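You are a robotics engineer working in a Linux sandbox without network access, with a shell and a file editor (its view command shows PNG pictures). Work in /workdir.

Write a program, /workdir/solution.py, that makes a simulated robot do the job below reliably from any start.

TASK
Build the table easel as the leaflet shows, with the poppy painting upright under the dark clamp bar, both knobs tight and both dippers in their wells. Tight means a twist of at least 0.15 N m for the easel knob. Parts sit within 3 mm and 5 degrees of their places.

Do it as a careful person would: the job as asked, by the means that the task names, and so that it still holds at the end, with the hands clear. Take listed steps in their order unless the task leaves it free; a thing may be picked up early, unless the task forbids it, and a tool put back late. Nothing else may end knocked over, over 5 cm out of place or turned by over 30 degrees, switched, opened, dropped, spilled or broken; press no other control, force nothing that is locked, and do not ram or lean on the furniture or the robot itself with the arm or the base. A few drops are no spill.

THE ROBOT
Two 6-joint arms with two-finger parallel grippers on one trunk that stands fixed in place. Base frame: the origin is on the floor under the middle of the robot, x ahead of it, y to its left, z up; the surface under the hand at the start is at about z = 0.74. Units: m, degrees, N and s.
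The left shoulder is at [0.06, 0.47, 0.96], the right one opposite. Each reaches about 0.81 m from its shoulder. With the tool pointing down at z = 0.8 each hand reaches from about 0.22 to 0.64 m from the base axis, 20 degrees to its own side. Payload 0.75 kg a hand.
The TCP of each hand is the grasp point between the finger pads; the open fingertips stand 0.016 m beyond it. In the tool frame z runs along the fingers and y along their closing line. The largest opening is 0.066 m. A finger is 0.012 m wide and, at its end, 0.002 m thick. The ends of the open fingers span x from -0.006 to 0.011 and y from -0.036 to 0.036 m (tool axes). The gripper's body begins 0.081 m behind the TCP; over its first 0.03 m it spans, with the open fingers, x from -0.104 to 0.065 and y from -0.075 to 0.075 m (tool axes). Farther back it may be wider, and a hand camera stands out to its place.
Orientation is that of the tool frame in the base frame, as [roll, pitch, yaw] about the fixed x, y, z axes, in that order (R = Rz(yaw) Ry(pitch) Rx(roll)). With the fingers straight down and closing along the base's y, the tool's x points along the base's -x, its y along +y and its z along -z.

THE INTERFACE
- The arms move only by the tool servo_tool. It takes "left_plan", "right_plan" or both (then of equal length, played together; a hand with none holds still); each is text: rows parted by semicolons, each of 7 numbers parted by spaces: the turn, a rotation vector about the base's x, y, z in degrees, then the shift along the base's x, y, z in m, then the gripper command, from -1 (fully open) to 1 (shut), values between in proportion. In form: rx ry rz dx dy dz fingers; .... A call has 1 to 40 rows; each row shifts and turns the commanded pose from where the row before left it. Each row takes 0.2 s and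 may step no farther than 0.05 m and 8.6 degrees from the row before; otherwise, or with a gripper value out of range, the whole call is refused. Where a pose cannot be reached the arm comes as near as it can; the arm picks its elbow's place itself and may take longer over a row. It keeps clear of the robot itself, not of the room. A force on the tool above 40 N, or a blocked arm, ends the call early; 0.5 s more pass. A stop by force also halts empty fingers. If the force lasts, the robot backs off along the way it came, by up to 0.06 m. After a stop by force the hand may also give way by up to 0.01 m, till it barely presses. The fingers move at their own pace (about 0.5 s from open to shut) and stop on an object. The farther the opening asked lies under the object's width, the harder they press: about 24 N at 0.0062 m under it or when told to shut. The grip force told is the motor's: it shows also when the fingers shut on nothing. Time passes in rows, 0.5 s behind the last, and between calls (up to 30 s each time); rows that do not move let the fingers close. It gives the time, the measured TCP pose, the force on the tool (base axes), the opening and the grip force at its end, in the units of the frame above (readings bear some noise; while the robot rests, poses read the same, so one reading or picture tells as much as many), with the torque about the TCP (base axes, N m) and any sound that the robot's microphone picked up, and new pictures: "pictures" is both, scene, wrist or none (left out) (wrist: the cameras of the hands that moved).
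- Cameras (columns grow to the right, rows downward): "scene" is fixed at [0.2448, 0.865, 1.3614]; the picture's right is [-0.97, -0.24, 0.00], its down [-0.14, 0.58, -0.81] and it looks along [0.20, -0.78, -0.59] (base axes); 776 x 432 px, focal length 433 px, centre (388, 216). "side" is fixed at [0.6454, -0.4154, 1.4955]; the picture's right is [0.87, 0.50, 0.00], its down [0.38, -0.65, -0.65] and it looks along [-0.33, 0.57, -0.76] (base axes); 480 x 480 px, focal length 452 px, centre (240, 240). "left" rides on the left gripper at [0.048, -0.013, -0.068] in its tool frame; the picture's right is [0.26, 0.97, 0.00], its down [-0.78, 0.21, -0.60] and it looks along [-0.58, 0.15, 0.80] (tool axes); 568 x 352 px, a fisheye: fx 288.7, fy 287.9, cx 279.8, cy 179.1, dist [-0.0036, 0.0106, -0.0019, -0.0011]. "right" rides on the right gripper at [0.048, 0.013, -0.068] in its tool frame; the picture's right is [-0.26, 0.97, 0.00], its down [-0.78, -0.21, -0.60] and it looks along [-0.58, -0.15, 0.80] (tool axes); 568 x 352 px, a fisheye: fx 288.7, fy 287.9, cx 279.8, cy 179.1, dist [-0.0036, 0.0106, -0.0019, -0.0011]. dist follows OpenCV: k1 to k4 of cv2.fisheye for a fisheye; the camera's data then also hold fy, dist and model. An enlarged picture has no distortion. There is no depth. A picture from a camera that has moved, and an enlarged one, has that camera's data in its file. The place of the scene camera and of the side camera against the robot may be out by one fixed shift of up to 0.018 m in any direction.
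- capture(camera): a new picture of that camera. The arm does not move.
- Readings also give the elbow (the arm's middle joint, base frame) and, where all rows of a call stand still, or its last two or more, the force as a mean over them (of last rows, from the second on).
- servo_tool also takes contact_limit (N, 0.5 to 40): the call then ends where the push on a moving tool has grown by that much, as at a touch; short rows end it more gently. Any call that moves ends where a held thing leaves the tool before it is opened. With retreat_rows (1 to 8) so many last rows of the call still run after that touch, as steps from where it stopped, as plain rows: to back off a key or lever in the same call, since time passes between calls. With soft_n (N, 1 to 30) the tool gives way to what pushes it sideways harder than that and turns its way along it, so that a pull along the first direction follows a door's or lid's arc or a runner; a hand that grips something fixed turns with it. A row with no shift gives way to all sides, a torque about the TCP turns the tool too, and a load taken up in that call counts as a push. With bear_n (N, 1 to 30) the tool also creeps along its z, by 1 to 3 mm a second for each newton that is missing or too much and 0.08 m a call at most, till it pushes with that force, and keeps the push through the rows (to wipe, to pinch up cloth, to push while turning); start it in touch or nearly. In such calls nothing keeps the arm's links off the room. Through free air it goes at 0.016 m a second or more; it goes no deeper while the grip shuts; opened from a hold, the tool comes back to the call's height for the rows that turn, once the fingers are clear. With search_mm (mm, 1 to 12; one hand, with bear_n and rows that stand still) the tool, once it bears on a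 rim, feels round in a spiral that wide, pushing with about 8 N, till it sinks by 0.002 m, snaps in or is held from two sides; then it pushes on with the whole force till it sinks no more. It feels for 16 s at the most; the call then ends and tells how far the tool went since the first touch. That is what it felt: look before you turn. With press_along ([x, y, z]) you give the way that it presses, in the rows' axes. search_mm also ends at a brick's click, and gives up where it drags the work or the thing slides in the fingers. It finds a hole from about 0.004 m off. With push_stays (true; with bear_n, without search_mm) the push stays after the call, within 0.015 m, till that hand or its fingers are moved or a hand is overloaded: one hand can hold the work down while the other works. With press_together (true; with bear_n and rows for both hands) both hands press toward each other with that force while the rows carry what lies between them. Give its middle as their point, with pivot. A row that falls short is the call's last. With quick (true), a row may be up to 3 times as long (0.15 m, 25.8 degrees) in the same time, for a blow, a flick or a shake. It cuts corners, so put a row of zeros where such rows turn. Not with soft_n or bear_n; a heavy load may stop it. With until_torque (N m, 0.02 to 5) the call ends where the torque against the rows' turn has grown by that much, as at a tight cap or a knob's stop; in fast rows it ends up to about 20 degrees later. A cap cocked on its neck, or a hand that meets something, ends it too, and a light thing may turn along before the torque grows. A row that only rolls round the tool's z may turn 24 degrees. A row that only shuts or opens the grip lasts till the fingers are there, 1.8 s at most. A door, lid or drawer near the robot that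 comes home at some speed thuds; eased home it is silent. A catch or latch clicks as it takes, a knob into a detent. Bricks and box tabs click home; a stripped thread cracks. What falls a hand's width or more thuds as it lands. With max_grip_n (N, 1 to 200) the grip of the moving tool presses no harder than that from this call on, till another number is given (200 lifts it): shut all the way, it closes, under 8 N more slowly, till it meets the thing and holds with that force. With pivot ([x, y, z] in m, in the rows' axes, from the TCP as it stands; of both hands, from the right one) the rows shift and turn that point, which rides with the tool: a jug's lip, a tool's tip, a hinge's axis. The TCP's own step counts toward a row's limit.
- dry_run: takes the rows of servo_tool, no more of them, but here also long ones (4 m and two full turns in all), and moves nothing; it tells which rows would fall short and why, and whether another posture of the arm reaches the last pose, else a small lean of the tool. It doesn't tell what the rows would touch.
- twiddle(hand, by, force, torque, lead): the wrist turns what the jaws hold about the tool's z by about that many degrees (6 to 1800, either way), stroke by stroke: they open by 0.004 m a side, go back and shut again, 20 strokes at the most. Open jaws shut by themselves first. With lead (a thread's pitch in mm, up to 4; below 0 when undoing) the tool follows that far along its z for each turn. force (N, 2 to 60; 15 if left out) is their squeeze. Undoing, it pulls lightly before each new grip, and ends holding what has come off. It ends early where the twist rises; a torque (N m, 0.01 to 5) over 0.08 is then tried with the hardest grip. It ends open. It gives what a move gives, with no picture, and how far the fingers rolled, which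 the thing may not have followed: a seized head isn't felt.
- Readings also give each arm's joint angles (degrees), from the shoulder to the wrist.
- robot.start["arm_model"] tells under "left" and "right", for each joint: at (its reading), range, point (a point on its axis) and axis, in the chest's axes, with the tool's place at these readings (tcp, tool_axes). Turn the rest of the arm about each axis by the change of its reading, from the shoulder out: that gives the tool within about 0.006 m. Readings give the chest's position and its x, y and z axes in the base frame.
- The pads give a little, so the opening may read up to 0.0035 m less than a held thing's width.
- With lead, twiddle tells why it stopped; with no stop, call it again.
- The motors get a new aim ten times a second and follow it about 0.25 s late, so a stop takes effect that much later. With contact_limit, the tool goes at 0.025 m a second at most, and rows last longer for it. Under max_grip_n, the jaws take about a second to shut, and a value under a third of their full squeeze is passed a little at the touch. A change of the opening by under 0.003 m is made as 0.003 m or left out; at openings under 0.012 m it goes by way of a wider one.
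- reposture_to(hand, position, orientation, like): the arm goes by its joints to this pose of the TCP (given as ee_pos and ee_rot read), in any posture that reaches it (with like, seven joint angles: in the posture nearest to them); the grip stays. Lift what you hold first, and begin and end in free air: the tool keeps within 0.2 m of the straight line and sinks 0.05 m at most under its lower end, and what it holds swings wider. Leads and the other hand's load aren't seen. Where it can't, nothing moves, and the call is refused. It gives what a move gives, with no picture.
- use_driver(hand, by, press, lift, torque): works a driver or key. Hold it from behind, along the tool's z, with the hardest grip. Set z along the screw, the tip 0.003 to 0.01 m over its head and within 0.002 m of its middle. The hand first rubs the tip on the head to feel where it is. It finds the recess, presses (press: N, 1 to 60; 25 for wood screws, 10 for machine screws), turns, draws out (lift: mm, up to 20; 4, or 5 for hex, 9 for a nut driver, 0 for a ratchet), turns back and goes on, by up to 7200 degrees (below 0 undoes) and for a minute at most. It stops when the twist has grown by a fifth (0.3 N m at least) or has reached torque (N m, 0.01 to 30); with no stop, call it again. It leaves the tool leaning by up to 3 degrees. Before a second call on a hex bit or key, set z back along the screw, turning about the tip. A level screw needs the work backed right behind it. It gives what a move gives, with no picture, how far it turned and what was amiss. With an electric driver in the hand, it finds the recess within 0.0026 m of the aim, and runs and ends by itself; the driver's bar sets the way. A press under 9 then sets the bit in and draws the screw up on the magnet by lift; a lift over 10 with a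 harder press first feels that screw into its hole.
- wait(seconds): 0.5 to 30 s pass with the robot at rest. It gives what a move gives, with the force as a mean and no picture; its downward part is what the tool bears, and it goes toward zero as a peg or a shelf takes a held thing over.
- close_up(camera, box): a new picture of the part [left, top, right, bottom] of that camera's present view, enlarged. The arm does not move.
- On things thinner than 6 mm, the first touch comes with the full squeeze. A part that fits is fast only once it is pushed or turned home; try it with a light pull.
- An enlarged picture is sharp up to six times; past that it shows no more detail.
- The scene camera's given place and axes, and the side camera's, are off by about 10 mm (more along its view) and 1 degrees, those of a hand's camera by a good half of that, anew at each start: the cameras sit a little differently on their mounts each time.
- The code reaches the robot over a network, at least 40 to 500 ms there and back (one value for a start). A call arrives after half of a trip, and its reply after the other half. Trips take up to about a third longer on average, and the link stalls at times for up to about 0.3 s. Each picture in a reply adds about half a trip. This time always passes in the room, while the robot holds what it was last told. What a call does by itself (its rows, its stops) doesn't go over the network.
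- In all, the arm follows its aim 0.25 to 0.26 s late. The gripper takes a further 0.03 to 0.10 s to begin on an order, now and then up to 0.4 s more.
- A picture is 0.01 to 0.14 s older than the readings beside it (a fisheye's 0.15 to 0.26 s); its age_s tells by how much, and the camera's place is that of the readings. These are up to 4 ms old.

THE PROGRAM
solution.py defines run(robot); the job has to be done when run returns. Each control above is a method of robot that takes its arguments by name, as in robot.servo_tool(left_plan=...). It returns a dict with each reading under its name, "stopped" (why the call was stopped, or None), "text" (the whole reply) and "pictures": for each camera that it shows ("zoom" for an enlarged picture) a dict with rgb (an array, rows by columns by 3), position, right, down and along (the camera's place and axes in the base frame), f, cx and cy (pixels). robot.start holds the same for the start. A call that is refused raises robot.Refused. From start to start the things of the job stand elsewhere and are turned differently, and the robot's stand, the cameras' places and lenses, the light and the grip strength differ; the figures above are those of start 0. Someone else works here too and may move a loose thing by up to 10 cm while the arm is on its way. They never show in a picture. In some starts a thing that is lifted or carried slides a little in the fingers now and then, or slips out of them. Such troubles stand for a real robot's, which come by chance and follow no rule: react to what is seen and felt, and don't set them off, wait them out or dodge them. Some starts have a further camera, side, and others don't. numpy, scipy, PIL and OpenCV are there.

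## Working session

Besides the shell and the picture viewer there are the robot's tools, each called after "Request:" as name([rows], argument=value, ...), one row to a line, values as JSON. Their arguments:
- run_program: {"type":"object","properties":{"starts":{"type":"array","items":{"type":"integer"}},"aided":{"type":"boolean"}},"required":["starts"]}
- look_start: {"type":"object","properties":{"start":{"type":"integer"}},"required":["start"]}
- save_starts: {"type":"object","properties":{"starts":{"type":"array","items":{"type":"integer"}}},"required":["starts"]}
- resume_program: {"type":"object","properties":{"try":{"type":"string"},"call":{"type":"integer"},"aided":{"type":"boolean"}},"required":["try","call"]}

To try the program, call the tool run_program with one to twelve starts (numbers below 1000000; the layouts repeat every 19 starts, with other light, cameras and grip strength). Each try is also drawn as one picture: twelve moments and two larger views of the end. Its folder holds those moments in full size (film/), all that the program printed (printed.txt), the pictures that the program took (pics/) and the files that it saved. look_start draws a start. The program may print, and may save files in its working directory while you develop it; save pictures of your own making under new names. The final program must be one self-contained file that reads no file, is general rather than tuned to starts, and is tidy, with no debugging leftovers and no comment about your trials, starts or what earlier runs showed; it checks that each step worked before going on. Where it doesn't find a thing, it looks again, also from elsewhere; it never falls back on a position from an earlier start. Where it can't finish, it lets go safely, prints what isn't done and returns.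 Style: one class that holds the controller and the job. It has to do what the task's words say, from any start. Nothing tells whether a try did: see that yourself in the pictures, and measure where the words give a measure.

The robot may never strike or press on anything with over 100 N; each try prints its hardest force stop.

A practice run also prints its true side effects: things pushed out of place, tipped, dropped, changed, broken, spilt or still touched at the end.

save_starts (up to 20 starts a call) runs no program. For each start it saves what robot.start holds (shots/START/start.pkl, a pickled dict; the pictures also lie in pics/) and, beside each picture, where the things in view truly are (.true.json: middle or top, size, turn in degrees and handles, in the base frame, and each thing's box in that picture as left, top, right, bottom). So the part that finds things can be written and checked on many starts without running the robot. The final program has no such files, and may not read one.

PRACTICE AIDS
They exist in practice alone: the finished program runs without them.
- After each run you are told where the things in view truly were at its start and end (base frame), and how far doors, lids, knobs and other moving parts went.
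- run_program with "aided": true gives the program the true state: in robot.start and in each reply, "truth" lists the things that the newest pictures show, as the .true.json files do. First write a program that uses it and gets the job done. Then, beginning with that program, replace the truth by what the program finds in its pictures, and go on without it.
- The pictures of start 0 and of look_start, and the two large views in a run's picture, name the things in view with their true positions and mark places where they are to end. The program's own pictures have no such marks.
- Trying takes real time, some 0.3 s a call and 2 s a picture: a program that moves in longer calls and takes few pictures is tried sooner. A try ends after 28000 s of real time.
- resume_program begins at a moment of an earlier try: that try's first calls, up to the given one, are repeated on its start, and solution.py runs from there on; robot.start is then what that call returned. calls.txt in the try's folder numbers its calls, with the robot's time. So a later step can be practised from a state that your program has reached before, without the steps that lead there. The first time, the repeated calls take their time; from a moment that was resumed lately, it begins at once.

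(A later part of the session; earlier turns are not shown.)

```bash
cd /workdir; cat src/60_motion.py; cat dev/logged.py tools/devsol.py tools/brief.sh
```

```text
    # ------------------------------------------------------------ planning moves

    def postures(self, hand, tools):
        """The joint angles for tool poses in the world, and the margin (about millimetres) left to the arm's limits."""
        flanges = inverse(self.place(hand + ' shoulder')) @ tools @ self.relative(hand + ' flange', hand)
        q, slack = solve_arm(hand, flanges)
        return q, np.minimum(slack - 8, 3 * joint_room(q - self.arms[hand].offsets))

    def tool_at(self, hand, q):
        return self.place(hand + ' shoulder') @ links(hand, q)[3] @ self.relative(hand, hand + ' flange')

    def own_frames(self, hand):
        return [name for name in self.frames if hand in self.lineage(name)]

    def hand_solids(self, hand, opening=None):
        """The gripper in the tool's frame: with the given opening and empty, or as it is and with its load."""
        arm = self.arms[hand]
        half = (arm.opening if opening is None else opening) / 2
        parts = [(np.eye(4), hand + ' palm'), (shift(y=half), 'finger+'), (shift(y=-half), 'finger-')]
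        if arm.load and opening is None:
            parts.append((self.frames[arm.load].T, self.frames[arm.load].kind))
        return np.concatenate([carried(T, MODELS[kind].solids) for T, kind in parts])

    def obstacles(self, but):
        return np.concatenate([self.all_solids(but), self.keep_out])

    def room(self, hand, q, avoid=None):
        """The clearance of the arm and its load in each posture."""
        moving = np.concatenate([carried(self.tool_at(hand, q), self.hand_solids(hand)), self.arm_solids(hand, q)[:, 1:]], 1)
        fixed = self.obstacles(self.own_frames(hand))
        return clearance(moving, fixed if avoid is None else np.concatenate([fixed, avoid]))

    def swept(self, hand, tools):
        """The room that the arm and its load take in these tool poses."""
        parts = carried(tools, self.hand_solids(hand)), self.arm_solids(hand, self.postures(hand, tools)[0])
        return np.concatenate(parts, 1).reshape(-1, 8, 3)

    def between(self, hand, start, goal, spacing):
        """Postures from one to the other, so close that no point of the hand moves much more than the spacing."""
        corners = apply(self.tool_at(hand, np.linspace(start, goal, 8)), 130 * np.r_[np.eye(3), -np.eye(3)])
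        length = np.linalg.norm(np.diff(corners, axis=0), axis=2).sum(0).max()
        return np.linspace(start, goal, int(max(length / spacing, np.abs(goal - start).max() * 2 / spacing)) + 2)

    def route(self, hand, goal, margin, widening, tilt, direct):
        """Waypoints to the goal that keep a margin to everything; at the ends it may be less, but it has to widen
        from there. A load leans by no more than the tilt beyond what it does at the ends."""
        ends = np.array([self.joints(hand), goal])
        end_room, end_tools = self.room(hand, ends), self.tool_at(hand, ends)
        load = self.arms[hand].load
        up = self.frames[load].T[:3, 2] if load else np.zeros(3)
        lowest = np.cos(min(np.arccos(np.clip(end_tools[:, 2, :3] @ up, -1, 1)).max() + tilt * DEG, np.pi))

        def allowed(q):
            tools = self.tool_at(hand, q)
            away = np.linalg.norm(tools[:, None, :3, 3] - end_tools[:, :3, 3], axis=2)
            need = np.minimum(margin, (end_room - 2 + widening * away).min(1))
            return (self.room(hand, q) >= need) & (tools[:, 2, :3] @ up >= lowest)

        def passable(start, end):
            q = self.between(hand, start, end, 14)
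            return allowed(q[::4]).all() and allowed(q).all()

        if end_room[1] < -1:
            return None
        if direct and passable(*ends):
            return list(ends)
        share = np.clip(self.random.uniform(-.3, 1.3, (400, 1)), 0, 1)
        stray = self.random.normal([0, -.6, -.2, 0, 0, 0], 1, (400, 6)) * self.random.uniform(.3, 1.5, (400, 1))
        vias = ends[0] + share * (ends[1] - ends[0]) + stray * [14, 18, 14, 25, 18, 25]
        vias = vias[(joint_room(vias - self.arms[hand].offsets) > 0) & (vias[:, 2] > 36)]
        vias = vias[np.argsort(np.linalg.norm((vias[:, None] - ends) * [2, 2, 2, 1, 1, .7], axis=2).sum(1))]
        exits, slack = self.postures(hand, np.concatenate([
            shift(z=rise) @ end_tools @ shift(z=-back) for rise, back in ((0, 50), (50, 0), (40, 40), (0, 110), (110, 0), (90, 90))]))
        vias, trees = np.r_[exits[slack > 0], vias], ([[ends[0]]], [[ends[1]]])
        for via in vias[allowed(vias)][:90]:
            reached = [next((path + [via] for path in tree[:1] + sorted(tree[1:], key=lambda p: np.abs(p[-1] - via).sum())[:2]
                             if passable(path[-1], via)), None) for tree in trees]
            if all(reached):
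                return reached[0] + reached[1][-2::-1]
            for tree, path in zip(trees, reached):
                tree += [path] if path else []
        return None

    # ------------------------------------------------------------ moving

    def send(self, hand, aims, touching=False, gone=np.zeros(6)):
        """Plays joint aims as rows; gone is how far each joint goes since it last turned. In free air, whatever lag friction
        does not explain is taken as the aim's own error and so made good by the next move. Tells whether all rows ran."""
        arm, complete = self.arms[hand], True
        for start in range(0, len(aims), 40):
            tools = links(hand, np.array([arm.aim, *aims[start:start + 40]]))[3]
            rows = [np.r_[step_between(a, b) / [1, 1, 1, 1000, 1000, 1000], 1 - 2 * arm.asked / FULL_OPENING]
                    for a, b in zip(tools, tools[1:])]
            plan = '; '.join(' '.join(f'{value:.6f}' for value in row) for row in rows)
            reply = self.note(self.robot.servo_tool(**{hand + '_plan': plan}))
            arm.aim = aims[start:start + 40][-1]
            complete = not reply['stopped'] and 'as far as the arm can' not in reply['text']
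            if not complete:
                arm.aim = arm.read + np.mean(dead_band(hand, arm.read), 0)
            self.check_hold(hand)
            if not complete:
                break
        if not touching:
            sliding = np.where(complete & (np.abs(gone) > .6), np.copysign(np.inf, gone), 0)
            explained = arm.read + np.clip(arm.aim - arm.read + sliding, *dead_band(hand, arm.read))
            arm.aim, arm.made_good = explained, arm.made_good + arm.aim - explained
        return complete

    def follow(self, hand, path, touching=False):
        """Goes through the postures, one a row, with the aim of each joint ahead by its friction."""
        arm, aims, gone = self.arms[hand], [], np.zeros(6)
        path = np.asarray(path) - arm.offsets
        lead = np.clip(arm.aim - arm.read, *dead_band(hand, arm.read))
        ahead = path[np.minimum(np.arange(len(path) - 1) + 3, len(path) - 1)]
        for here, there, change in zip(path, path[1:], ahead - path[:-1]):
            low, high = dead_band(hand, here)
            before, lead = lead, np.where(change > .05, high, np.where(change < -.05, low, lead))
            if not aims and np.abs(lead - before).max() > .4:
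                aims.append(here + lead)
            aims.append(there + lead)
            gone = np.where((there - here) * gone < 0, 0, gone) + there - here
        while True:
            chain = np.array([arm.aim, *aims])
            tools = links(hand, chain)[3]
            steps = np.array([step_between(a, b) for a, b in zip(tools, tools[1:])])
            long = np.flatnonzero((np.linalg.norm(steps[:, :3], axis=1) > 8.4) | (np.linalg.norm(steps[:, 3:], axis=1) > 48))
            if not len(long):
                return self.send(hand, aims, touching, gone)
            aims = list(np.insert(aims, long, (chain[long] + chain[long + 1]) / 2, 0))

    def travel(self, hand, goal):
        """Goes to a posture by a clear route, easing in and out of each leg. If stopped, it goes back and round."""
        for direct in (True, False):
            cares = ((25 if direct else 45, .35, 25), (20, .12, 25), (25, .2, 180), (10, .05, 180))
            waypoints = next(filter(None, (self.route(hand, goal, *care, direct) for care in cares)), None)
            if waypoints is None:
                return False
            path, stride = [waypoints[0]], {None: 18, 'base': 8}.get(self.arms[hand].load, 14)
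            for start, end in zip(waypoints, waypoints[1:]):
                fine, k = self.between(hand, start, end, 2), 0
                while k < len(fine) - 1:
                    k = min(k + int(min(stride, 3 + min(k, len(fine) - k) / 2)), len(fine) - 1)
                    path.append(fine[k])
            if self.follow(hand, path + [goal]):
                return True
            reached = np.argmin(np.abs(np.array(path) - self.joints(hand)).max(1))
            self.follow(hand, [self.joints(hand), *path[:max(reached, 1)][:-6:-1]])
        return False

    def move_to(self, hand, tool):
        require(self.travel(hand, self.postures(hand, tool)[0]), f'the {hand} arm found no clear way')

    def glide(self, hand, goal, pace=8., touching=False):
        """Moves the tool along a straight line, by so many millimetres a row."""
        start = self.place(hand)
        step = step_between(start, goal)
        rows = int(max(np.linalg.norm(step[3:]), 3 * np.linalg.norm(step[:3])) / pace) + 1
        path, margin = self.postures(hand, np.array([blend(start, goal, share) for share in np.linspace(0, 1, rows + 1)]))
        if margin[1:].min() < min(margin[0], -5) - 1 or np.abs(np.diff(path, axis=0)).max() > 45:
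            return False
        return self.follow(hand, path, touching)

    def settle(self, hand, name, goal, tolerance, tries=9):
        """Brings the tool, or a thing that it holds, to within a tolerance for each turn and shift of the goal.
        If much lag has to be made good, something is in the way, and the arm stops pushing."""
        arm = self.arms[hand]
        arm.made_good = np.zeros(6)
        for _ in range(tries):
            if np.all(np.abs(untwist(inverse(goal) @ self.place(name))) <= tolerance):
                return True
            if not self.glide(hand, goal @ self.relative(hand, name), 5):
                break
            if np.linalg.norm((links(hand, arm.read + arm.made_good)[3] - links(hand, arm.read)[3])[:3, 3]) > 9:
                arm.aim = arm.aim + arm.made_good
                self.glide(hand, self.place(hand), touching=True)
                break
        return np.all(np.abs(untwist(inverse(goal) @ self.place(name))) <= 2 * np.asarray(tolerance))

    def set_fingers(self, hand, opening):
        arm = self.arms[hand]
        arm.asked = min(opening, FULL_OPENING)
        self.send(hand, [arm.aim] * 2, touching=True)

    def park(self, hand, posture=PARKED):
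        return np.abs(self.joints(hand) - posture).max() < 5 or self.travel(hand, posture)

from aid import *
import traceback
class Logged(Debug):
    def say(s,*a): print('[%d]'%s.robot.n,*a,flush=True)
    record=None
    def view(s,camera,picture):
        if s.record is not None: s.record.append((camera,picture,{k:v for k,v in s.reply.items() if k not in('pictures','truth')}))
        return super().view(camera,picture)
    def survey(s):
        s.record=[]; super().survey()
        pickle.dump(dict(start=s.robot.start,views=s.record),open('views.pk','wb')); s.record=None
        s.say('things',' | '.join('%s %.0f %.0f %.0f %.0f'%(n,*apply(s.place(n),MODELS[s.frames[n].kind].middle),heading(s.place(n)[:3,2 if 'post' in n else 0])) for n in s.things()),'LOST',s.lost)
    def seek(s,views,name,kind):
        f=super().seek(views,name,kind); s.found=f; return f
    def relocate(s,views,name):
        r=super().relocate(views,name); f=s.found
        if r: s.say('   found',name,'%.2f'%f.score,'askew'*f.askew,np.round(apply(f.T,MODELS[s.frames[name].kind].middle)),'up',np.round(f.T[2,:3],2),'yaw %.0f'%heading(f.T[:3,2 if 'post' in name else 0]),len(views))
        return r
    def register(s,view,names):
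        r=super().register(view,names)
        if not r: s.say('   unregistered',view.camera,view.n)
        return r
    def search(s,views,names):
        s.say('search',names if len(names)<12 else 'all'); super().search(views,names); s.say('searched; lost',s.lost)
    def choose_site(s):
        s.rehearsing=True; s.merits=[]; t=time.process_time(); r=super().choose_site(); s.rehearsing=False
        s.say('site',r[:2,3].round(),'%.0f'%heading(r[:3,0]),np.round(s.merits,1).tolist(),'cpu %.0f'%(time.process_time()-t)); return r
    rehearsing=False
    def rehearse(s,site,to_beat):
        r=super().rehearse(site,to_beat); s.merits.append(r); return r
    def pick_up(s,plan):
        s.say('pick',plan.name,plan.hand,'skew',plan.skew,'merit %.2f'%plan.merit,plan.grip[:3,3].round(),plan.grip[:3,2])
        return super().pick_up(plan)
    def close_on(s,plan,*f,**k):
        off=untwist(s.relative(plan.name,plan.hand)@plan.grip); super().close_on(plan,*f,**k); s.grip=plan.grip; a=s.arms[plan.hand]; s.say('  closed',off.round(1),untwist(s.relative(plan.name,plan.hand)@plan.grip).round(1),'%.1f'%a.opening,'marks',a.marks and len(a.marks.uv))
    def relabel(s,name,twin):
        super().relabel(name,twin); s.grip=inverse(twin)@s.grip
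    def check_load(s,hand,*a):
        s.how=''; super().check_load(hand,*a); n=s.arms[hand].load; s.say('  load',s.how or 'kept',untwist(s.relative(n,hand)@s.grip).round(1),'blur %.1f'%s.blur(n,hand),'%.1f'%s.arms[hand].opening)
    how=''
    def track_load(s,hand,*a):
        n=s.arms[hand].load; T=s.frames[n].T; r=super().track_load(hand,*a); s.how+='lost' if not r else '' if s.frames[n].T is T else 'MOVED'; return r
    def measure_load(s,hand,view): s.how+='meas'; super().measure_load(hand,view)
    def seek_load(s,hand):
        n=s.arms[hand].load; T=s.frames[n].T; sc=s.score; got=[]
        def score(*a,**k): got.append(sc(*a,**k)); return got[-1]
        s.score=score
        try: r=super().seek_load(hand)
        finally: del s.score
        s.say('   seek load',r,'%.2f near %.2f'%(got[0].max(),got[0][560:660].max()),untwist(s.frames[n].T@inverse(T)).round()); return r
    def come_down(s,hand,name,seat):
        n=s.robot.n; super().come_down(hand,name,seat); s.say('      came',s.robot.n-n,s.error_at(name,seat@shift(z=PARTS[s.frames[name].kind].entry+1.5)).round(1))
    def on_stud(s,hand,name,seat):
        e=s.error_at(name,seat).round(1); r=super().on_stud(hand,name,seat); s.say('  on stud',r,e,s.error_at(name,seat).round(1)); return r
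    def glide(s,hand,goal,*a,**k):
        n=s.robot.n; r=super().glide(hand,goal,*a,**k)
        if n==s.robot.n: s.say('      glide refused',hand,step_between(s.place(hand),goal))
        return r
    def settle(s,hand,name,goal,*a,**k):
        n=s.robot.n; r=super().settle(hand,name,goal,*a,**k); A=s.arms[hand]; d=np.linalg.norm((links(hand,A.read+A.made_good)[3]-links(hand,A.read)[3])[:3,3])
        if d>5 or not r: s.say('      settle',name,r,s.robot.n-n,'made good %.1f'%d,untwist(inverse(goal)@s.place(name)).round(1))
        return r
    def send(s,hand,aims,touching=False,gone=np.zeros(6)):
        A=s.arms[hand]; before=np.r_[A.aim,A.read]; r=super().send(hand,aims,touching,gone)
        with open('sends.txt','a') as f: print(s.robot.n,HANDS.index(hand),int(touching),int(r),int(bool(A.load)),len(aims),*np.round(np.r_[before,aims[-1],A.read,gone],2),file=f)
        return r
    def next_stop(s):
        r=super().next_stop()
        if r is not s.site: s.say('stopover',r[:2,3].round())
        return r
    def travel(s,hand,goal):
        r=super().travel(hand,goal)
        if not r: s.say('      no travel',hand,s.joints(hand).round(),goal.round(),s.room(hand,np.array([s.joints(hand),goal])).round())
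        return r
    def release(s,hand):
        f=sys._getframe(1)
        if f.f_code.co_name=='tighten':
            name,felt,free=(f.f_locals[k] for k in ('name','felt','free'))
            if len(felt)>1 or not felt or len(free)<4: s.say('   stroke',s.turned[name],np.round(felt,2).tolist(),'%.2f'%np.median(free),[round(a.opening,1) for a in s.arms.values()])
        super().release(hand)
    def persist(s,step,*args,**k):
        def traced(*a):
            try: step(*a)
            except (ValueError,LookupError): traceback.print_exc(file=sys.stdout); raise
        return super().persist(step if step in (s.survey,s.clear) else traced,*args,**k)
    def plan_strokes(s,name,seat):
        p=super().plan_strokes(name,seat)
        if not s.rehearsing and p: s.say('  strokes',p.hand,p.stroke,'lean %.0f'%np.degrees(np.arccos(-p.grip[2,2])),'%.2f'%p.merit,s.turned[name])
        return p
    def hand_over(s,giver,plan): s.say('handover',giver,plan.grip[:3,3].round(),plan.grip[:3,2]); return super().hand_over(giver,plan)
    def set_down(s,hand,place): s.say('set down',place[:3,3].round(),'%.0f'%heading(place[:3,0])); return super().set_down(hand,place)
    def wiggle(s,hand,name,seat,h):
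        n=s.robot.n; super().wiggle(hand,name,seat,h)
        if n!=s.robot.n: s.say('      wiggled',s.robot.n-n,s.error_at(name,seat).round(1))
    def calibrate(s,hand):
        T=s.frames[hand+' camera'].T; r=super().calibrate(hand); s.say('calibrated',hand,r,step_between(T,s.frames[hand+' camera'].T).round(1)); return r
    def refit(s,name,seat): s.say('refit',name); return super().refit(name,seat)
    def inspect(s,hand,name,*a,**k):
        r=super().inspect(hand,name,*a,**k); s.say('  inspect',r,sd(s.doubt(name,HOSTS[s.frames[name].kind]))); return r
    def slide(s,hand,name,seat,height,*a):
        super().slide(hand,name,seat,height,*a); s.say('      slid %.0f'%height,s.error_at(name,seat@shift(z=height)).round(1),s.reply[hand+'_force'])
    def lower(s,hand,name,seat):
        try: return super().lower(hand,name,seat)
        finally: s.say('  lowered',s.error_at(name,seat).round(1),s.reply[hand+'_force'])
    def check_seated(s,name,seat):
        r=super().check_seated(name,seat); s.say('  seated',r,untwist(inverse(seat)@s.frames[name].T).round(1)); return r
    def go(s,first=0,last=99):
        out=sys.stdout; sys.stdout=open('log.txt','w',buffering=1)
        try:
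            for i,(what,step,args) in enumerate(s.steps()):
                if first<=i<=last:
                    s.say('STEP',i,what); ok=s.persist(step,*args,attempts=s.attempts); s.checkpoint('s%d'%i)
                    if not ok: print('NOT DONE',what); break
            else: print('ALL DONE')
            for h in HANDS: s.persist(s.clear,h,attempts=2)
        except Exception: traceback.print_exc(file=sys.stdout)
        s.flush()
        sys.stdout.close(); sys.stdout=out
        print(' | '.join(l.strip()[9*l.startswith('Setback'):][:70] for l in open('log.txt') if 'DONE' in l or 'etback' in l or 'Error' in l))
    attempts=6
import sys; sys.path.insert(0,'/workdir/dev')
from logged import *
def run(robot):
    Logged(robot).go()
#!/bin/bash
# brief.sh RUN start... : condensed log
r=$1; shift
for k in "$@"; do echo "--- $k"; grep -E "${P:-STEP|pick|lowered|seated|etback|!!|handover|set down|search|strokes|Error|DONE|refit|site|no travel|refused}" $(ls /workdir/runs/${r}_start$k/{log,printed}.txt 2>/dev/null | head -1) | sed -E "s/'//g; s/ +/ /g; s/\(the readings.*//" | cut -c1-${W:-150} | uniq | head -n ${N:-60}; done
```

```bash
cd /workdir; cat src/30_vision.py; cat dev/aid.py
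```

```text
# ---------------------------------------------------------------- pictures

def camera_pose(picture):
    return pose(np.c_[picture['right'], picture['down'], picture['along']], np.multiply(picture['position'], 1000))


def pixels(picture, points):
    """Where points given in the camera's frame show in the picture."""
    if picture.get('model') == 'fisheye':
        radius = np.hypot(points[..., :1], points[..., 1:2]) + 1e-9
        angle = np.arctan2(radius, points[..., 2:])
        bent = angle * np.polyval([*picture['dist'][::-1], 1], angle ** 2)
        return points[..., :2] * bent / radius * [picture['f'], picture['fy']] + [picture['cx'], picture['cy']]
    return points[..., :2] / np.maximum(points[..., 2:], 1e-3) * picture['f'] + [picture['cx'], picture['cy']]


def in_frame(picture, points, border=4):
    uv = pixels(picture, points)
    return (points[..., 2] > 10) & np.all((uv > border) & (uv < np.subtract(picture['rgb'].shape[1::-1], border)), -1)


def colours(picture):
    """Log brightness, red over blue and red over green."""
    logs = np.log(picture['rgb'].astype(np.float32) + 20)
    return np.dstack([logs.mean(2), logs[..., 0] - logs[..., 2], logs[..., 0] - logs[..., 1]])


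def table_tint(picture):
    """The colour cast of the pale surfaces, which is mostly that of the table."""
    tones = colours(picture)[::3, ::3].reshape(-1, 3)
    tones = tones[picture['rgb'][::3, ::3].max(2).ravel() < 250]
    pale = tones[tones[:, 0] > np.percentile(tones[:, 0], 90) - .25]
    return np.float32([0, *np.median(pale[:, 1:], 0)])


def ramp(value, zero, one):
    return np.clip((value - zero) / (one - zero), 0, 1)


def likeness(tones):
    """How much the tones look like each material."""
    light, warmth = tones[..., 0], tones[..., 1]
    return np.stack([np.ones_like(light), ramp(warmth, .06, .22), ramp(warmth, 0, -.08),
                     ramp(light, 5, 4.5) * ramp(warmth, .25, .12)])


def outline(body, picture, eye, blockers):
    """The model's edge points that the picture shows. The eye's pose and the blockers are in the model's frame."""
    points, along, m, n, bevel, material = np.split(body.samples, [3, 6, 9, 12, 13], 1)
    ray = unit(eye[:3, 3] - points)
    least, most = np.sort([(m * ray).sum(1), (n * ray).sum(1)], 0)
    outward = unit(np.cross(along, ray))
    outward *= np.where((outward * (m + n)).sum(1, keepdims=True) < 0, -1, 1)
    rim = (least <= 0)[:, None]
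    rows = np.c_[points + bevel * (np.where(rim, outward, unit(m + n)) - m - n), points + .4 * unit(m + n),
                 along, outward, rim, material]
    rows = rows[(most > .02) & (rim[:, 0] | (least > .12)) & (np.abs((along * ray).sum(1)) < .97)]
    for radius, z0, z1, material in body.tubes:
        distance = np.hypot(*eye[:2, 3])
        if distance > max(2 * radius, .2 * abs(eye[2, 3])):
            sides = turn(Z, heading(eye[:3, 3]) + np.array([1, -1]) * np.arccos(radius / distance) / DEG)[:, :3, 0]
            rows = np.r_[rows, [np.r_[radius * side + z * Z, (radius + .4) * side + z * Z, Z, side, 1, material]
                                for side, z in product(sides, np.linspace(z0 + 1, z1 - 1, 6))]]
    rows = rows[in_frame(picture, apply(inverse(eye), rows[:, :3]))]
    if len(rows):
        rows = rows[~hidden(rows[:, 3:6], eye[:3, 3], blockers)]
    seen = apply(inverse(eye), rows[:, :3])
    uv = pixels(picture, seen)
    slope = np.stack([(pixels(picture, seen + .01 * axis) - uv) / .01 for axis in eye[:3, :3]], 2)
    tangent = unit(np.einsum('nij,nj->ni', slope, rows[:, 6:9]))
    normal = tangent[:, ::-1] * [1, -1]
    normal *= np.where(np.einsum('ni,nij,nj->n', normal, slope, rows[:, 9:12]) < 0, -1, 1)[:, None]
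    gradient = np.einsum('ni,nij->nj', normal, slope)
    return Record(uv=uv, tangent=tangent, normal=normal, scale=np.linalg.norm(gradient, axis=1), rim=rows[:, 12] > 0,
                  material=rows[:, 13].astype(int), slopes=np.c_[np.cross(rows[:, :3], gradient) * DEG, gradient])


def edges_across(tones, line, reach):
    """The offsets (pixels) and strengths of the five best edges across each point of an outline."""
    steps = np.arange(-reach - 4, reach + 5)
    uv = (line.uv[:, None] + steps[:, None] * line.normal[:, None] - .5).astype(np.float32)
    tangent = line.tangent[:, None].astype(np.float32)
    strips = np.mean([cv2.remap(tones, uv + k * tangent, None, cv2.INTER_LINEAR, borderMode=cv2.BORDER_REPLICATE)
                      for k in (-2.5, -1.2, 0, 1.2, 2.5)], 0)
    change = np.sqrt(gaussian_filter1d(strips, .9, axis=1, order=1, mode='nearest') ** 2 @ [1, 2, 2])
    like = likeness(strips)[line.material, np.arange(len(uv))]
    inside, outside = np.maximum(like[:, :-6], like[:, 1:-5]), np.maximum(like[:, 6:], like[:, 5:-1])
    fitting = np.where(line.rim[:, None], inside, np.minimum(inside, outside))
    before, peak, after = change[:, 2:-4], change[:, 3:-3], change[:, 4:-2]
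    strength = np.where((peak > before) & (peak >= after), peak ** 2 / (peak ** 2 + .03 ** 2) * (.1 + .9 * fitting), 0)
    offset = steps[3:-3] + np.clip(.5 * (before - after) / np.minimum(before - 2 * peak + after, -1e-9), -1, 1)
    best = np.argsort(-strength * np.exp(-.5 * (steps[3:-3] / steps[-1]) ** 2), axis=1)[:, :5]
    return np.take_along_axis(offset, best, 1), np.take_along_axis(strength, best, 1)


def contrast(tones, line, moves, margin):
    """For each shift of a thing, how much lighter the picture is just outside its outline than just inside."""
    def light(side):
        uv = line.uv + (moves @ line.slopes[:, 3:].T + side * margin * line.scale)[..., None] * line.normal
        return cv2.remap(tones[..., 0], np.float32(uv - .5), None, cv2.INTER_LINEAR, borderMode=cv2.BORDER_REPLICATE)
    return np.clip(light(1) - light(-1), -1, 1) @ line.rim


def pull_onto_edges(slopes, scale, offset, strength, guess, tries, widths):
    """Moves each try (in standard deviations, from the guess) onto the edges and gives the best."""
    noise = ((.4 * scale) ** 2 + .6) * max(1, len(scale) / 40)
    for width in widths:
        miss = offset - ((tries - guess) @ slopes.T)[..., None]
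        weight = strength * np.exp(-.5 * (miss / np.maximum(width * scale, .8)[:, None]) ** 2)
        total = weight.sum(2) + .15
        stiffness = (slopes.T * (weight.sum(2) / total / noise)[:, None]) @ slopes + np.eye(6)
        pull = ((weight * miss).sum(2) / total / noise) @ slopes - tries
        tries = tries + np.linalg.solve(stiffness, pull[..., None])[..., 0]
    best = np.argmax(np.log(total).sum(1) - (tries ** 2).sum(1))
    return tries[best], np.linalg.inv(stiffness[best]), weight[best].max(1) > .2


# ---------------------------------------------------------------- recognising things

PALE, TEAL = [-.1, .32, .14], [-.48, -.2, -.12]
FIELD, CELL, COARSE = np.array([[200, -620], [800, 620]]), 3, 4
BOARDS = {'left board': 1, 'right board': -1}


def look(tone, vary=.25, rests=([0, 0, 0],), marks=(), marks_vary=(.4, .1, .06)):
    """Tone is that of the top faces, against the table. Rests are the turns in which the thing lies still.
    A mark is a point, its normal and its tone; marks tell apart poses that have the same outline."""
    return Record(tone=tone, vary=[vary, .13, .07], rests=turned(rests), marks_vary=marks_vary,
                  marks=np.reshape([np.concatenate(mark) for mark in marks], (-1, 9)))


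GRASS, SKY, CANVAS, BRASS, PLASTIC, STEEL = np.array(
    [[-.7, .29, -.07], [-.33, -.22, -.13], [-.35, .15, .05], [-.9, .75, .22], [-1.1, -.08, -.02], [-.4, -.03, 0]])
LOOKS = {
    'base': look(PALE),
    'left board': look(TEAL),
    'right board': look(TEAL),
    'painting': look([.1, .03, .01], rests=[[0, 0, 0], [0, 180, 0]], marks=[mark for x in (-80, -60, 60, 80) for mark in (
        ([x, -2, 12], -Y, GRASS), ([x, -2, 138], -Y, SKY), ([x, 2, 90], Y, CANVAS))]),
    'ledge': look(PALE),
    'clamp bar': look([-.73, .35, .22], rests=[[0, 0, 0], [-12.3, 0, 0]]),
    'post': look(PALE, rests=[[90, 0, 0]], marks=[([0, 1, z], Y, BRASS) for z in (246, 250, 254)], marks_vary=(.5, .35, .15)),
    'head rail': look(PALE),
    'dipper': look([-.8, -.1, -.05], .6),
    'knob': look(PLASTIC, .35, rests=[[0, 0, 0], [90, 0, 0]], marks=[
        mark for side in (X, Y, -X, -Y) for mark in ((6 * side + 18 * Z, Z, PLASTIC), (6 * side, -Z, STEEL))]),
}


def edge_distances(tones):
    """For each of eight directions, the distance (quarter pixels) to the nearest edge that faces that way."""
    smooth = cv2.GaussianBlur(tones * np.float32([1, 1.4, 1.4]), (0, 0), .8)
    slopes = np.array([cv2.Sobel(smooth, cv2.CV_32F, *order) for order in ((1, 0), (0, 1))]) / 8
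    dx, dy = np.take_along_axis(slopes, np.argmax((slopes ** 2).sum(0), 2)[None, :, :, None], 3)[..., 0]
    edges = cv2.Canny(np.int16(1000 * dx), np.int16(1000 * dy), 22, 40, L2gradient=True) > 0
    facing = np.arctan2(dy, dx) / DEG
    apart = [cv2.distanceTransform(np.uint8(~edges | (np.abs(wrap(2 * facing - 45 * k)) > 42)), cv2.DIST_L2, 3) for k in range(8)]
    return np.uint8(np.minimum(4 * np.array(apart), 255))


def covered(picture, eye, solids):
    """Which coarse pixels of the picture the solids cover."""
    rows, columns = np.mgrid[:picture['rgb'].shape[0]:COARSE, :picture['rgb'].shape[1]:COARSE] + COARSE / 2
    plane = np.c_[columns.ravel() - picture['cx'], rows.ravel() - picture['cy']] / picture['f']
    radius = np.linalg.norm(plane, axis=1, keepdims=True)
    angle = radius if picture.get('model') == 'fisheye' else np.arctan(radius)
    far = apply(eye, 4000 * np.c_[unit(plane) * np.sin(angle), np.cos(angle)])
    mask = np.zeros(len(far), bool)
    for solid in solids:
        offsets = solid - eye[:3, 3]
        axis = unit(offsets.mean(0))
        near = np.flatnonzero((far - eye[:3, 3]) @ axis > 4000 * (unit(offsets) @ axis).min() - 1)
        if len(near):
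            mask[near] |= hidden(far[near], eye[:3, 3], solid[None])
    return cv2.dilate(np.uint8(mask.reshape(rows.shape)), np.ones((2, 2))) > 0


def agreement(view, kind, poses, tolerance, count):
    """For each pose, over about count points: the summed fit and the summed weight of the colours, and with a
    tolerance also of the edges and the marks. A point that something else covers counts little, and as a poor fit."""
    samples, looks, picture = MODELS[kind].samples, LOOKS[kind], view.picture
    samples = samples[np.linspace(0, len(samples) - 1, min(count, len(samples))).astype(int)]
    points, along, m, n, _, material = np.split(samples, [3, 6, 9, 12, 13], 1)
    T = np.float32(inverse(view.eye) @ poses)
    eyes, size = inverse(T)[:, None, :3, 3], np.array(picture['rgb'].shape[1::-1])

    def total(uv, facing, fit):
        column, row = np.moveaxis(np.clip(uv, 0, size - 1).astype(int), -1, 0)
        weight = facing & (uv[..., 0] > 2) & (uv[..., 1] > 2) & (column < size[0] - 2) & (row < size[1] - 2)
        taken = view.taken[row // COARSE, column // COARSE]
        return [(weight * np.where(taken, .04, fit(row, column))).sum(1), (weight * np.where(taken, .2, 1)).sum(1)]

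    def tone_fit(spots, normals, tones, vary):
        return total(pixels(picture, apply(T, spots)), (unit(eyes - spots) * normals).sum(-1) > .2,
                     lambda *at: np.exp(-.5 * (((view.tones[at] - tones - view.level * X) / vary) ** 2).sum(-1)))

    upper = ((m - n) @ looks.rests[0, 2, :3] >= 0)[:, None]
    face, side = np.where(upper, m, n), np.where(upper, n, m)
    shade = np.clip(1 - poses[:, 2, :3] @ face.T, 0, 1)[..., None]
    tones = np.where((material == WOOD) & (kind in BOARDS), PALE, looks.tone) - .55 * shade * X
    sums = tone_fit(points - 3.5 * side, face, tones, looks.vary * (1 + .6 * shade))
    if tolerance:
        uv, rays = pixels(picture, apply(T, points)), eyes - points
        direction = np.round(heading(pixels(picture, apply(T, points + along)) - uv) / 22.5 + 4).astype(int) % 8
        slack = 4 * np.maximum(tolerance * picture['f'] / np.linalg.norm(rays, axis=-1), 1.3)
        sums += total(uv, np.maximum((rays * m).sum(-1), (rays * n).sum(-1)) > 0,
                      lambda *at: np.exp(-.5 * (view.distances[(direction, *at)] / slack) ** 2))
        sums += tone_fit(*np.split(looks.marks, 3, 1), looks.marks_vary)
    return np.array(sums)


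def merged(sums):
    """One score, from 0 to 1, for the sums of agreement."""
    colour, *rest = sums[::2] / (sums[1::2] + np.array([2, 4, .5])[:len(sums) // 2, None])
    return np.sqrt(colour) * rest[0] * np.where(sums[5] > 0, .7 + .4 * rest[1], 1) if rest else colour
import pickle,sys,time,os,glob
os.environ.setdefault('OMP_NUM_THREADS','1'); os.environ.setdefault('OPENBLAS_NUM_THREADS','1')
from easel import *
np.set_printoptions(suppress=True,precision=2,linewidth=200)
cv2.setNumThreads(1)
def load(f): return pickle.load(open(f,'rb'))
def truth_poses(truth):
    out={};n={}
    for t in truth:
        m=t['name']
        if 'centre' not in t or 'size' not in t: continue
        c=np.array(t['centre'])*1000; fl=lambda z,*o: shift(c[0],c[1],z)@turn(Z,t.get('yaw',0))@shift(*o)
        if 'base' in m: k,T='base',fl(740)
        elif 'board' in m: k,T=('right board' if t['size'][2]>.03 else 'left board'),fl(740)
        elif 'post' in m: k,T='post',fl(c[2])@turn(X,-90)@shift(z=-130)
        elif 'head' in m: k,T='head rail',fl(c[2]-7)
        elif 'ledge' in m: k,T='ledge',fl(c[2]-11,0,7,0)
        elif 'clamp' in m: k,T='clamp bar',fl(c[2])@turn(X,-t['tilt'])@shift(0,4,-6.3)
        elif 'knob' in m: k,T='knob',fl(c[2]-9)
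        elif 'dipper' in m: k,T='dipper',fl(c[2]-20)
        elif 'poppy' in m: k,T='painting',fl(c[2]-75)
        else: continue
        n[k]=n.get(k,0)+1
        out[k+(' %d'%n[k] if k in('post','knob','dipper') else '')]=(k,T)
    return out
def seed_truth(b,truth,noise=0):
    for name,(k,T) in truth_poses(truth).items():
        d=spread([0,0,2],[5,5,0]) if 'board' in k or k=='base' else spread([2,1,1],[4,.3,4],(0,0,130)) [[1,0,2,3,4,5]][:,[1,0,2,3,4,5]]*0+spread([.2,1.5,.3],[4,.3,4],(0,0,130)) if k=='post' else spread([6 if k=='clamp bar' else .5,.3,2],[4,4,.4+2*(k=='clamp bar')])
        if noise: T=T@twist(b.random.multivariate_normal(np.zeros(6),d)*noise)
        b.add(name,'table',inverse(b.place('table'))@T,d,k)
def draw(b,v,names,scale=1.):
    im=cv2.resize(cv2.cvtColor(v.picture['rgb'],cv2.COLOR_RGB2BGR),None,fx=scale,fy=scale,interpolation=cv2.INTER_CUBIC)
    for n in names:
        l=b.outline_in(v,n)
        if not len(l.uv): continue
        off,st=edges_across(v.tones,l,4); hit=(st*np.exp(-.5*(off/np.maximum(.25*l.scale,.8)[:,None])**2)).max(1)>.2
        for u,h in zip(l.uv,hit): cv2.circle(im,tuple(int(x) for x in (u*scale-.5)*16),20,(0,220,0) if h else (0,0,255),-1,cv2.LINE_AA,4)
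    return im
sys.path.insert(0,'/workdir/tools')
from montage import montage
COL=[(255,0,0),(0,160,0),(0,0,255),(200,0,200),(0,160,200),(0,0,0)]
def plot(series,xl,yl,w=250,h=220,title='',gx=1,gy=.5,lines=False):
    im=np.full((h,w,3),255,np.uint8); f=lambda x,y:(int((x-xl[0])/(xl[1]-xl[0])*w),int(h-(y-yl[0])/(yl[1]-yl[0])*h))
    for x in np.arange(np.ceil(xl[0]/gx),xl[1]/gx)*gx: cv2.line(im,f(x,yl[0]),f(x,yl[1]),(220,)*3 if x else (150,)*3)
    for y in np.arange(np.ceil(yl[0]/gy),yl[1]/gy)*gy: cv2.line(im,f(xl[0],y),f(xl[1],y),(220,)*3 if y else (150,)*3)
    for k,(xs,ys) in enumerate(series):
        p=[f(x,y) for x,y in zip(xs,ys)]
        for a in p: cv2.circle(im,a,2,COL[k%6],-1)
        if lines and p: cv2.polylines(im,[np.array(p)],False,COL[k%6])
    cv2.putText(im,title,(3,12),0,.4,(0,0,0)); cv2.rectangle(im,(0,0),(w-1,h-1),(0,0,0)); return im
class Counter:
    def __init__(s,robot,n=0): s.r=robot; s.n=n; s.start=robot.start; s.Refused=robot.Refused
    def __getattr__(s,k):
        f=getattr(s.r,k)
        def g(**kw):
            r=f(**kw); s.n+=1
            odd=[l for l in r['text'].split('\n') if (':' not in l[:22] and 'joints allow' not in l and 'hardest press' not in l or 'as far as' in l or 'sound' in l or 'hear' in l) and k in('servo_tool','wait')]
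            if r.get('stopped') or 'as far as' in r['text'] or 'leant' in r['text'] or any(w in r['text'] for w in('thud','crack','click','sound')): print('  !! call',s.n,k,r.get('stopped'),[l for l in odd if l!=r.get('stopped')])
            return r
        return g
class Debug(EaselBuilder):
    keep=True
    def __init__(s,robot,ckpt=None):
        if ckpt:
            s.__dict__.update(load(ckpt)); s.robot=Counter(robot,s.calls); s.note(robot.start)
            for a in s.arms.values(): a.marks=getattr(a,'marks',None); a.skewed=getattr(a,'skewed',None); a.made_good=np.zeros(6)
        else: super().__init__(Counter(robot))
        s.cur=None
    def checkpoint(s,tag):
        s.flush(); s.calls=s.robot.n; d={k:v for k,v in s.__dict__.items() if k not in('robot','reply','cur','record')}
        pickle.dump(d,open(f'ck_{tag}.pk','wb')); print(f'== {tag} call {s.calls} t={s.reply["time_s"]:.0f} cpu={time.process_time():.0f}')
    def flush(s):
        if s.cur and s.keep:
            v,im,tags=s.cur
            for i,t in enumerate(tags): cv2.putText(im,t,(3,26+12*i),0,.4,(0,0,255))
            cv2.imwrite('v%04d_%s.jpg'%(v.n,v.camera),im)
        s.cur=None
    def view(s,camera,picture):
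        s.flush(); v=super().view(camera,picture); v.n=s.robot.n; s.cur=(v,cv2.cvtColor(picture['rgb'],cv2.COLOR_RGB2BGR),[]); return v
    def align(s,v,name,*a,**k):
        r=super().align(v,name,*a,**k)
        if s.cur and s.cur[0] is v and r is not None and s.keep:
            s.cur[2].append('%s %.2f'%(name,r)); l=s.outline_in(v,name)
            for u in l.uv: cv2.circle(s.cur[1],tuple(int(x) for x in (u-.5)*16),16,(0,220,0) if r>=.6 else (0,0,255),-1,cv2.LINE_AA,4)
        return r
    def truth(s,*words):
        r=s.robot.capture(camera='scene')
        for t in r.get('truth',[]):
            if any(w in t['name'] for w in words): print('   truth',{k:v for k,v in t.items() if k!='size'})
def sd(C): return np.sqrt(np.diag(C))
def offline(ck):
    b=Debug.__new__(Debug); b.__dict__.update(load(ck)); b.cur=None; b.keep=False; return b
```

```bash
cd /workdir; cat src/20_shapes.py
```

```text
# ---------------------------------------------------------------- models of the things

ANY, WOOD, BOARD, BLACK = range(4)
TABLE_HEIGHT = 740.
BOARD_TOP, HOLDER_Y = 9., 135.
POST_X, POST_LENGTH, STUD_TIP, SOCKET_DEPTH = 75., 240., 263., 36.
MAST = shift(0, 12.4, 63.1) @ turn(X, -10)    # between the sockets' mouths, z along the posts
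WELLS = shift([-35, 35], -74.2, 10)
LEDGE_THICKNESS, PAINTING_HEIGHT, HEAD_THICKNESS = 14., 150., 14.
UNDERSIDE = [(0, k) for k in range(4)]
TOPSIDE = [(1, k) for k in range(4)]


def rectangle(x0, x1, y0, y1, z):
    return np.array([[x0, y0, z], [x1, y0, z], [x1, y1, z], [x0, y1, z]], float)


def square(half, z, x=0):
    return rectangle(x - half, x + half, -half, half, z)


def piece(solids=(), edges=(), tubes=()):
    """Solids have eight corners; an edge has two ends, the normals of its two faces, a bevel and a material."""
    return Record(solids=list(solids), edges=list(edges), tubes=list(tubes))


def joined(pieces):
    return piece(*(sum((getattr(p, key) for p in pieces), []) for key in ('solids', 'edges', 'tubes')))


def placed(part, T):
    R = T[:3, :3]
    return piece([apply(T, s) for s in part.solids],
                 [(apply(T, a), apply(T, b), R @ m, R @ n, *rest) for a, b, m, n, *rest in part.edges])


def prism(rings, material=WOOD, bevel=0., skip=()):
    """A body through level rectangles. Skip names edges to leave out: (ring, side), or a corner."""
    rings = np.array(rings)
    after = np.roll(rings, -1, 1)
    sides = unit(np.cross(after[:-1] - rings[:-1], rings[1:] - rings[:-1]))
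    faces = np.concatenate([[[-Z] * 4], sides, [[Z] * 4]])
    edges = [(rings[i, k], after[i, k], faces[i, k], faces[i + 1, k], bevel, material)
             for i, k in product(range(len(rings)), range(4)) if (i, k) not in skip]
    edges += [(rings[i, k], rings[i + 1, k], sides[i, k - 1], sides[i, k], bevel, material)
              for i, k in product(range(len(sides)), range(4)) if k not in skip]
    return piece(np.concatenate([rings[:-1], rings[1:]], 1), edges)


def block(x0, x1, y0, y1, z0, z1, material=WOOD, bevel=1., skip=()):
    return prism([rectangle(x0, x1, y0, y1, z0), rectangle(x0, x1, y0, y1, z1)], material, bevel, skip)


def bulk(*extent):
    return piece(block(*extent).solids)


def mouth(ring):
    return piece(edges=[(a, b, Z, unit(np.cross(Z, b - a)), 0., WOOD) for a, b in zip(ring, np.roll(ring, -1, 0))])


def hoop(centre, radius, up, outward, material=WOOD, count=24):
    axes = turn(Z, np.arange(count) * 360 / count)[:, :3, :3]
    return piece(edges=[(centre + radius * R[:, 0] - .01 * R[:, 1], centre + radius * R[:, 0] + .01 * R[:, 1],
                         up * Z, outward * R[:, 0], 0., material) for R in axes])


def tube(radius, z0, z1, material):
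    half = (radius - .2) / np.sqrt(2)
    core = np.r_[square(half, z0), square(half, z1)]
    return piece([core, apply(turn(Z, 45), core)], tubes=[(radius, z0, z1, material)])


def finger(side):
    def ring(x0, x1, y0, y1, z):
        return rectangle(x0, x1, *sorted([side * y0, side * y1]), z)
    return [prism([ring(-19.1, 18.5, 5, 23.9, -34), ring(-1.45, 8.5, 0, 1.6, 16)], BLACK, skip=UNDERSIDE),
            piece([np.r_[ring(-31, 32, 5, 26, -48), ring(-22, 21, 4, 23, -34.5)],
                   np.r_[ring(-31, 32, 5, 26, -74), ring(-31, 32, 5, 26, -48)]])]


def palm(side):
    return [bulk(-35, 35, -77, 77, -103, -74), bulk(-35, 20, -22, 22, -142, -103), bulk(-116, -35, -23, 23, -142, -98),
            bulk(20, 70, 13 * side - 14, 13 * side + 14, -103, -69), bulk(-30, 30, -30, 30, -225, -142)]


def easel_base():
    parts = [block(-91, 91, -105, -44.2, 2, 22, bevel=0),
             block(-59, 59, 71.7, 97.8, 2, 17.5, skip=[(0, 1), (0, 3), (1, 1), (1, 3), 0, 1, 2, 3])]
    for side, well in zip((-1, 1), WELLS):
        socket = joined([block(-15.6, 15.6, -15.6, 15.6, -50, 0), mouth(square(8.15, 0))])
        parts += [block(POST_X * side - 16, POST_X * side + 16, -44.2, 104.6, 2, 22, skip=[(0, 0), (1, 0), 0, 1]),
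                  hoop(np.r_[well[:2, 3], 22], 21.55, 1, -1), placed(socket, MAST @ shift(POST_X * side))]
    return parts


def model(pieces):
    """Joins the pieces and spreads sample points over their edges."""
    whole, samples = joined(pieces), []
    for a, b, m, n, bevel, material in whole.edges:
        length = np.linalg.norm(b - a)
        count = int(np.clip(np.sqrt(length), 1, 24))
        samples += [np.r_[a + (b - a) * (k + .75) / (count + .5), (b - a) / length, m, n, bevel, material]
                    for k in range(count)]
    half = np.ptp(whole.solids, axis=(0, 1)) / 2
    corners = np.array(samples)[:, :3] if samples else np.concatenate(whole.solids)
    return Record(samples=np.reshape(samples, (-1, 14)), tubes=whole.tubes, solids=np.array(whole.solids),
                  middle=(corners.min(0) + corners.max(0)) / 2, radii=np.hypot(np.roll(half, 1), np.roll(half, 2)))


SLAB = block(-120, 120, -160, 160, 2, BOARD_TOP, BOARD)
MODELS = {kind: model(pieces) for kind, pieces in {
    'base': easel_base(),
    'post': [prism([square(6, 0), square(8, 4), square(8, 235), square(5.5, POST_LENGTH)]), tube(3, 241, 257, ANY)],
    'ledge': [block(-110, 110, -30, 16.2, 0, LEDGE_THICKNESS, skip=[(1, 0)]),
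              block(-110, 110, -30, -16.2, LEDGE_THICKNESS, 21.8, skip=UNDERSIDE),
              mouth(square(8.7, LEDGE_THICKNESS, -POST_X)), mouth(square(8.7, LEDGE_THICKNESS, POST_X))],
    'painting': [block(-100, 100, -2, 2, 0, PAINTING_HEIGHT, ANY, 0)],
    'clamp bar': [block(-95, 95, -24, 16.2, 0, 19.8), block(-25, 25, -24, -16, -7, 0, skip=TOPSIDE),
                  mouth(square(8.7, 19.8, -POST_X)), mouth(square(8.7, 19.8, POST_X))],
    'head rail': [block(-92, 92, -12, 12, 0, HEAD_THICKNESS)]
    + [hoop(np.array([x, 0, HEAD_THICKNESS]), 3.75, 1, -1, count=12) for x in (-POST_X, POST_X)],
    'knob': [tube(13.8, 1.7, 17.2, BLACK), hoop(1.7 * Z, 13.8, -1, 1, BLACK), hoop(17.2 * Z, 13.8, 1, 1, ANY),
             bulk(-5, 5, -5, 5, 0, 1.7)],
    'dipper': [tube(20, 0, 38, ANY), hoop(0 * Z, 20, -1, 1, ANY), hoop(39.5 * Z, 21, 1, 1, ANY)],
    'left board': [SLAB] + [block(-110, 70, y - 5.2, y + 5.2, BOARD_TOP, 25.2, skip=UNDERSIDE) for y in (-60, 60)],
    'right board': [SLAB, block(-50, 50, 122.6, 147.4, BOARD_TOP, 39, skip=UNDERSIDE)]
    + [block(x - 5.2, x + 5.2, -67, 56, BOARD_TOP, 25.2, skip=UNDERSIDE) for x in (-40, 40)],
    'finger+': finger(1), 'finger-': finger(-1), 'left palm': palm(-1), 'right palm': palm(1),
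    'upper arm': [bulk(-30, 30, -35, 35, -30, UPPER_ARM + 25), bulk(-30, 90, -35, 35, UPPER_ARM - 30, UPPER_ARM + 30)],
    'forearm': [bulk(-25, 25, -35, 35, -25, FOREARM + 20)],
}.items()}


# ---------------------------------------------------------------- solids

FACES = np.array([[0, 3, 2, 1], [4, 5, 6, 7], [0, 1, 5, 4], [1, 2, 6, 5], [2, 3, 7, 6], [3, 0, 4, 7]])
EDGES = np.array([[0, 1], [1, 2], [0, 4], [2, 6]])


def carried(T, solids):
    """The solids at one pose or at many."""
    return apply(T, solids.reshape(-1, 3)).reshape(T.shape[:-2] + solids.shape)


def face_normals(solids):
    corners = solids[:, FACES]
    return unit(np.cross(corners[:, :, 2] - corners[:, :, 0], corners[:, :, 3] - corners[:, :, 1]))


def hidden(points, eye, solids):
    """Which points a solid hides from the eye. One that the eye lies in or on hides nothing."""
    normals = face_normals(solids)
    levels = (normals * solids[:, FACES[:, 0]]).sum(-1)
    near = (points @ normals.reshape(-1, 3).T).reshape(len(points), -1, 6) - levels
    far = normals @ eye - levels
    share = near / np.where(np.abs(near - far) < 1e-9, 1e-9, near - far)
    enter = np.where(near > 0, np.where(far > 0, 2, share), 0).max(-1)
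    leave = np.where((near <= 0) & (far > 0), share, 1).min(-1)
    return ((enter < leave) & (far.max(-1) > 12)).any(-1)


def clearance(moving, fixed, enough=30.):
    """For each set of moving solids, their least gap to the fixed ones; below zero where they overlap."""
    low, high = moving.min(2)[:, :, None], moving.max(2)[:, :, None]
    apart = np.maximum(fixed.min(1) - high, low - fixed.max(1)).max(-1)
    gaps, pairs = np.full(len(moving), enough), np.argwhere(apart < enough)
    for start in range(0, len(pairs), 2000):
        case, i, j = pairs[start:start + 2000].T
        A, B = moving[case, i], fixed[j]
        a, b = (S[:, EDGES[:, 1]] - S[:, EDGES[:, 0]] for S in (A, B))
        axes = np.concatenate([face_normals(A), face_normals(B), unit(np.cross(a[:, :, None], b[:, None])).reshape(-1, 16, 3)], 1)
        a, b = A @ axes.transpose(0, 2, 1), B @ axes.transpose(0, 2, 1)
        gap = np.maximum(a.min(1) - b.max(1), b.min(1) - a.max(1))
        np.minimum.at(gaps, case, np.where(np.abs(axes).sum(-1) > .9, gap, -np.inf).max(1))
    return gaps
```

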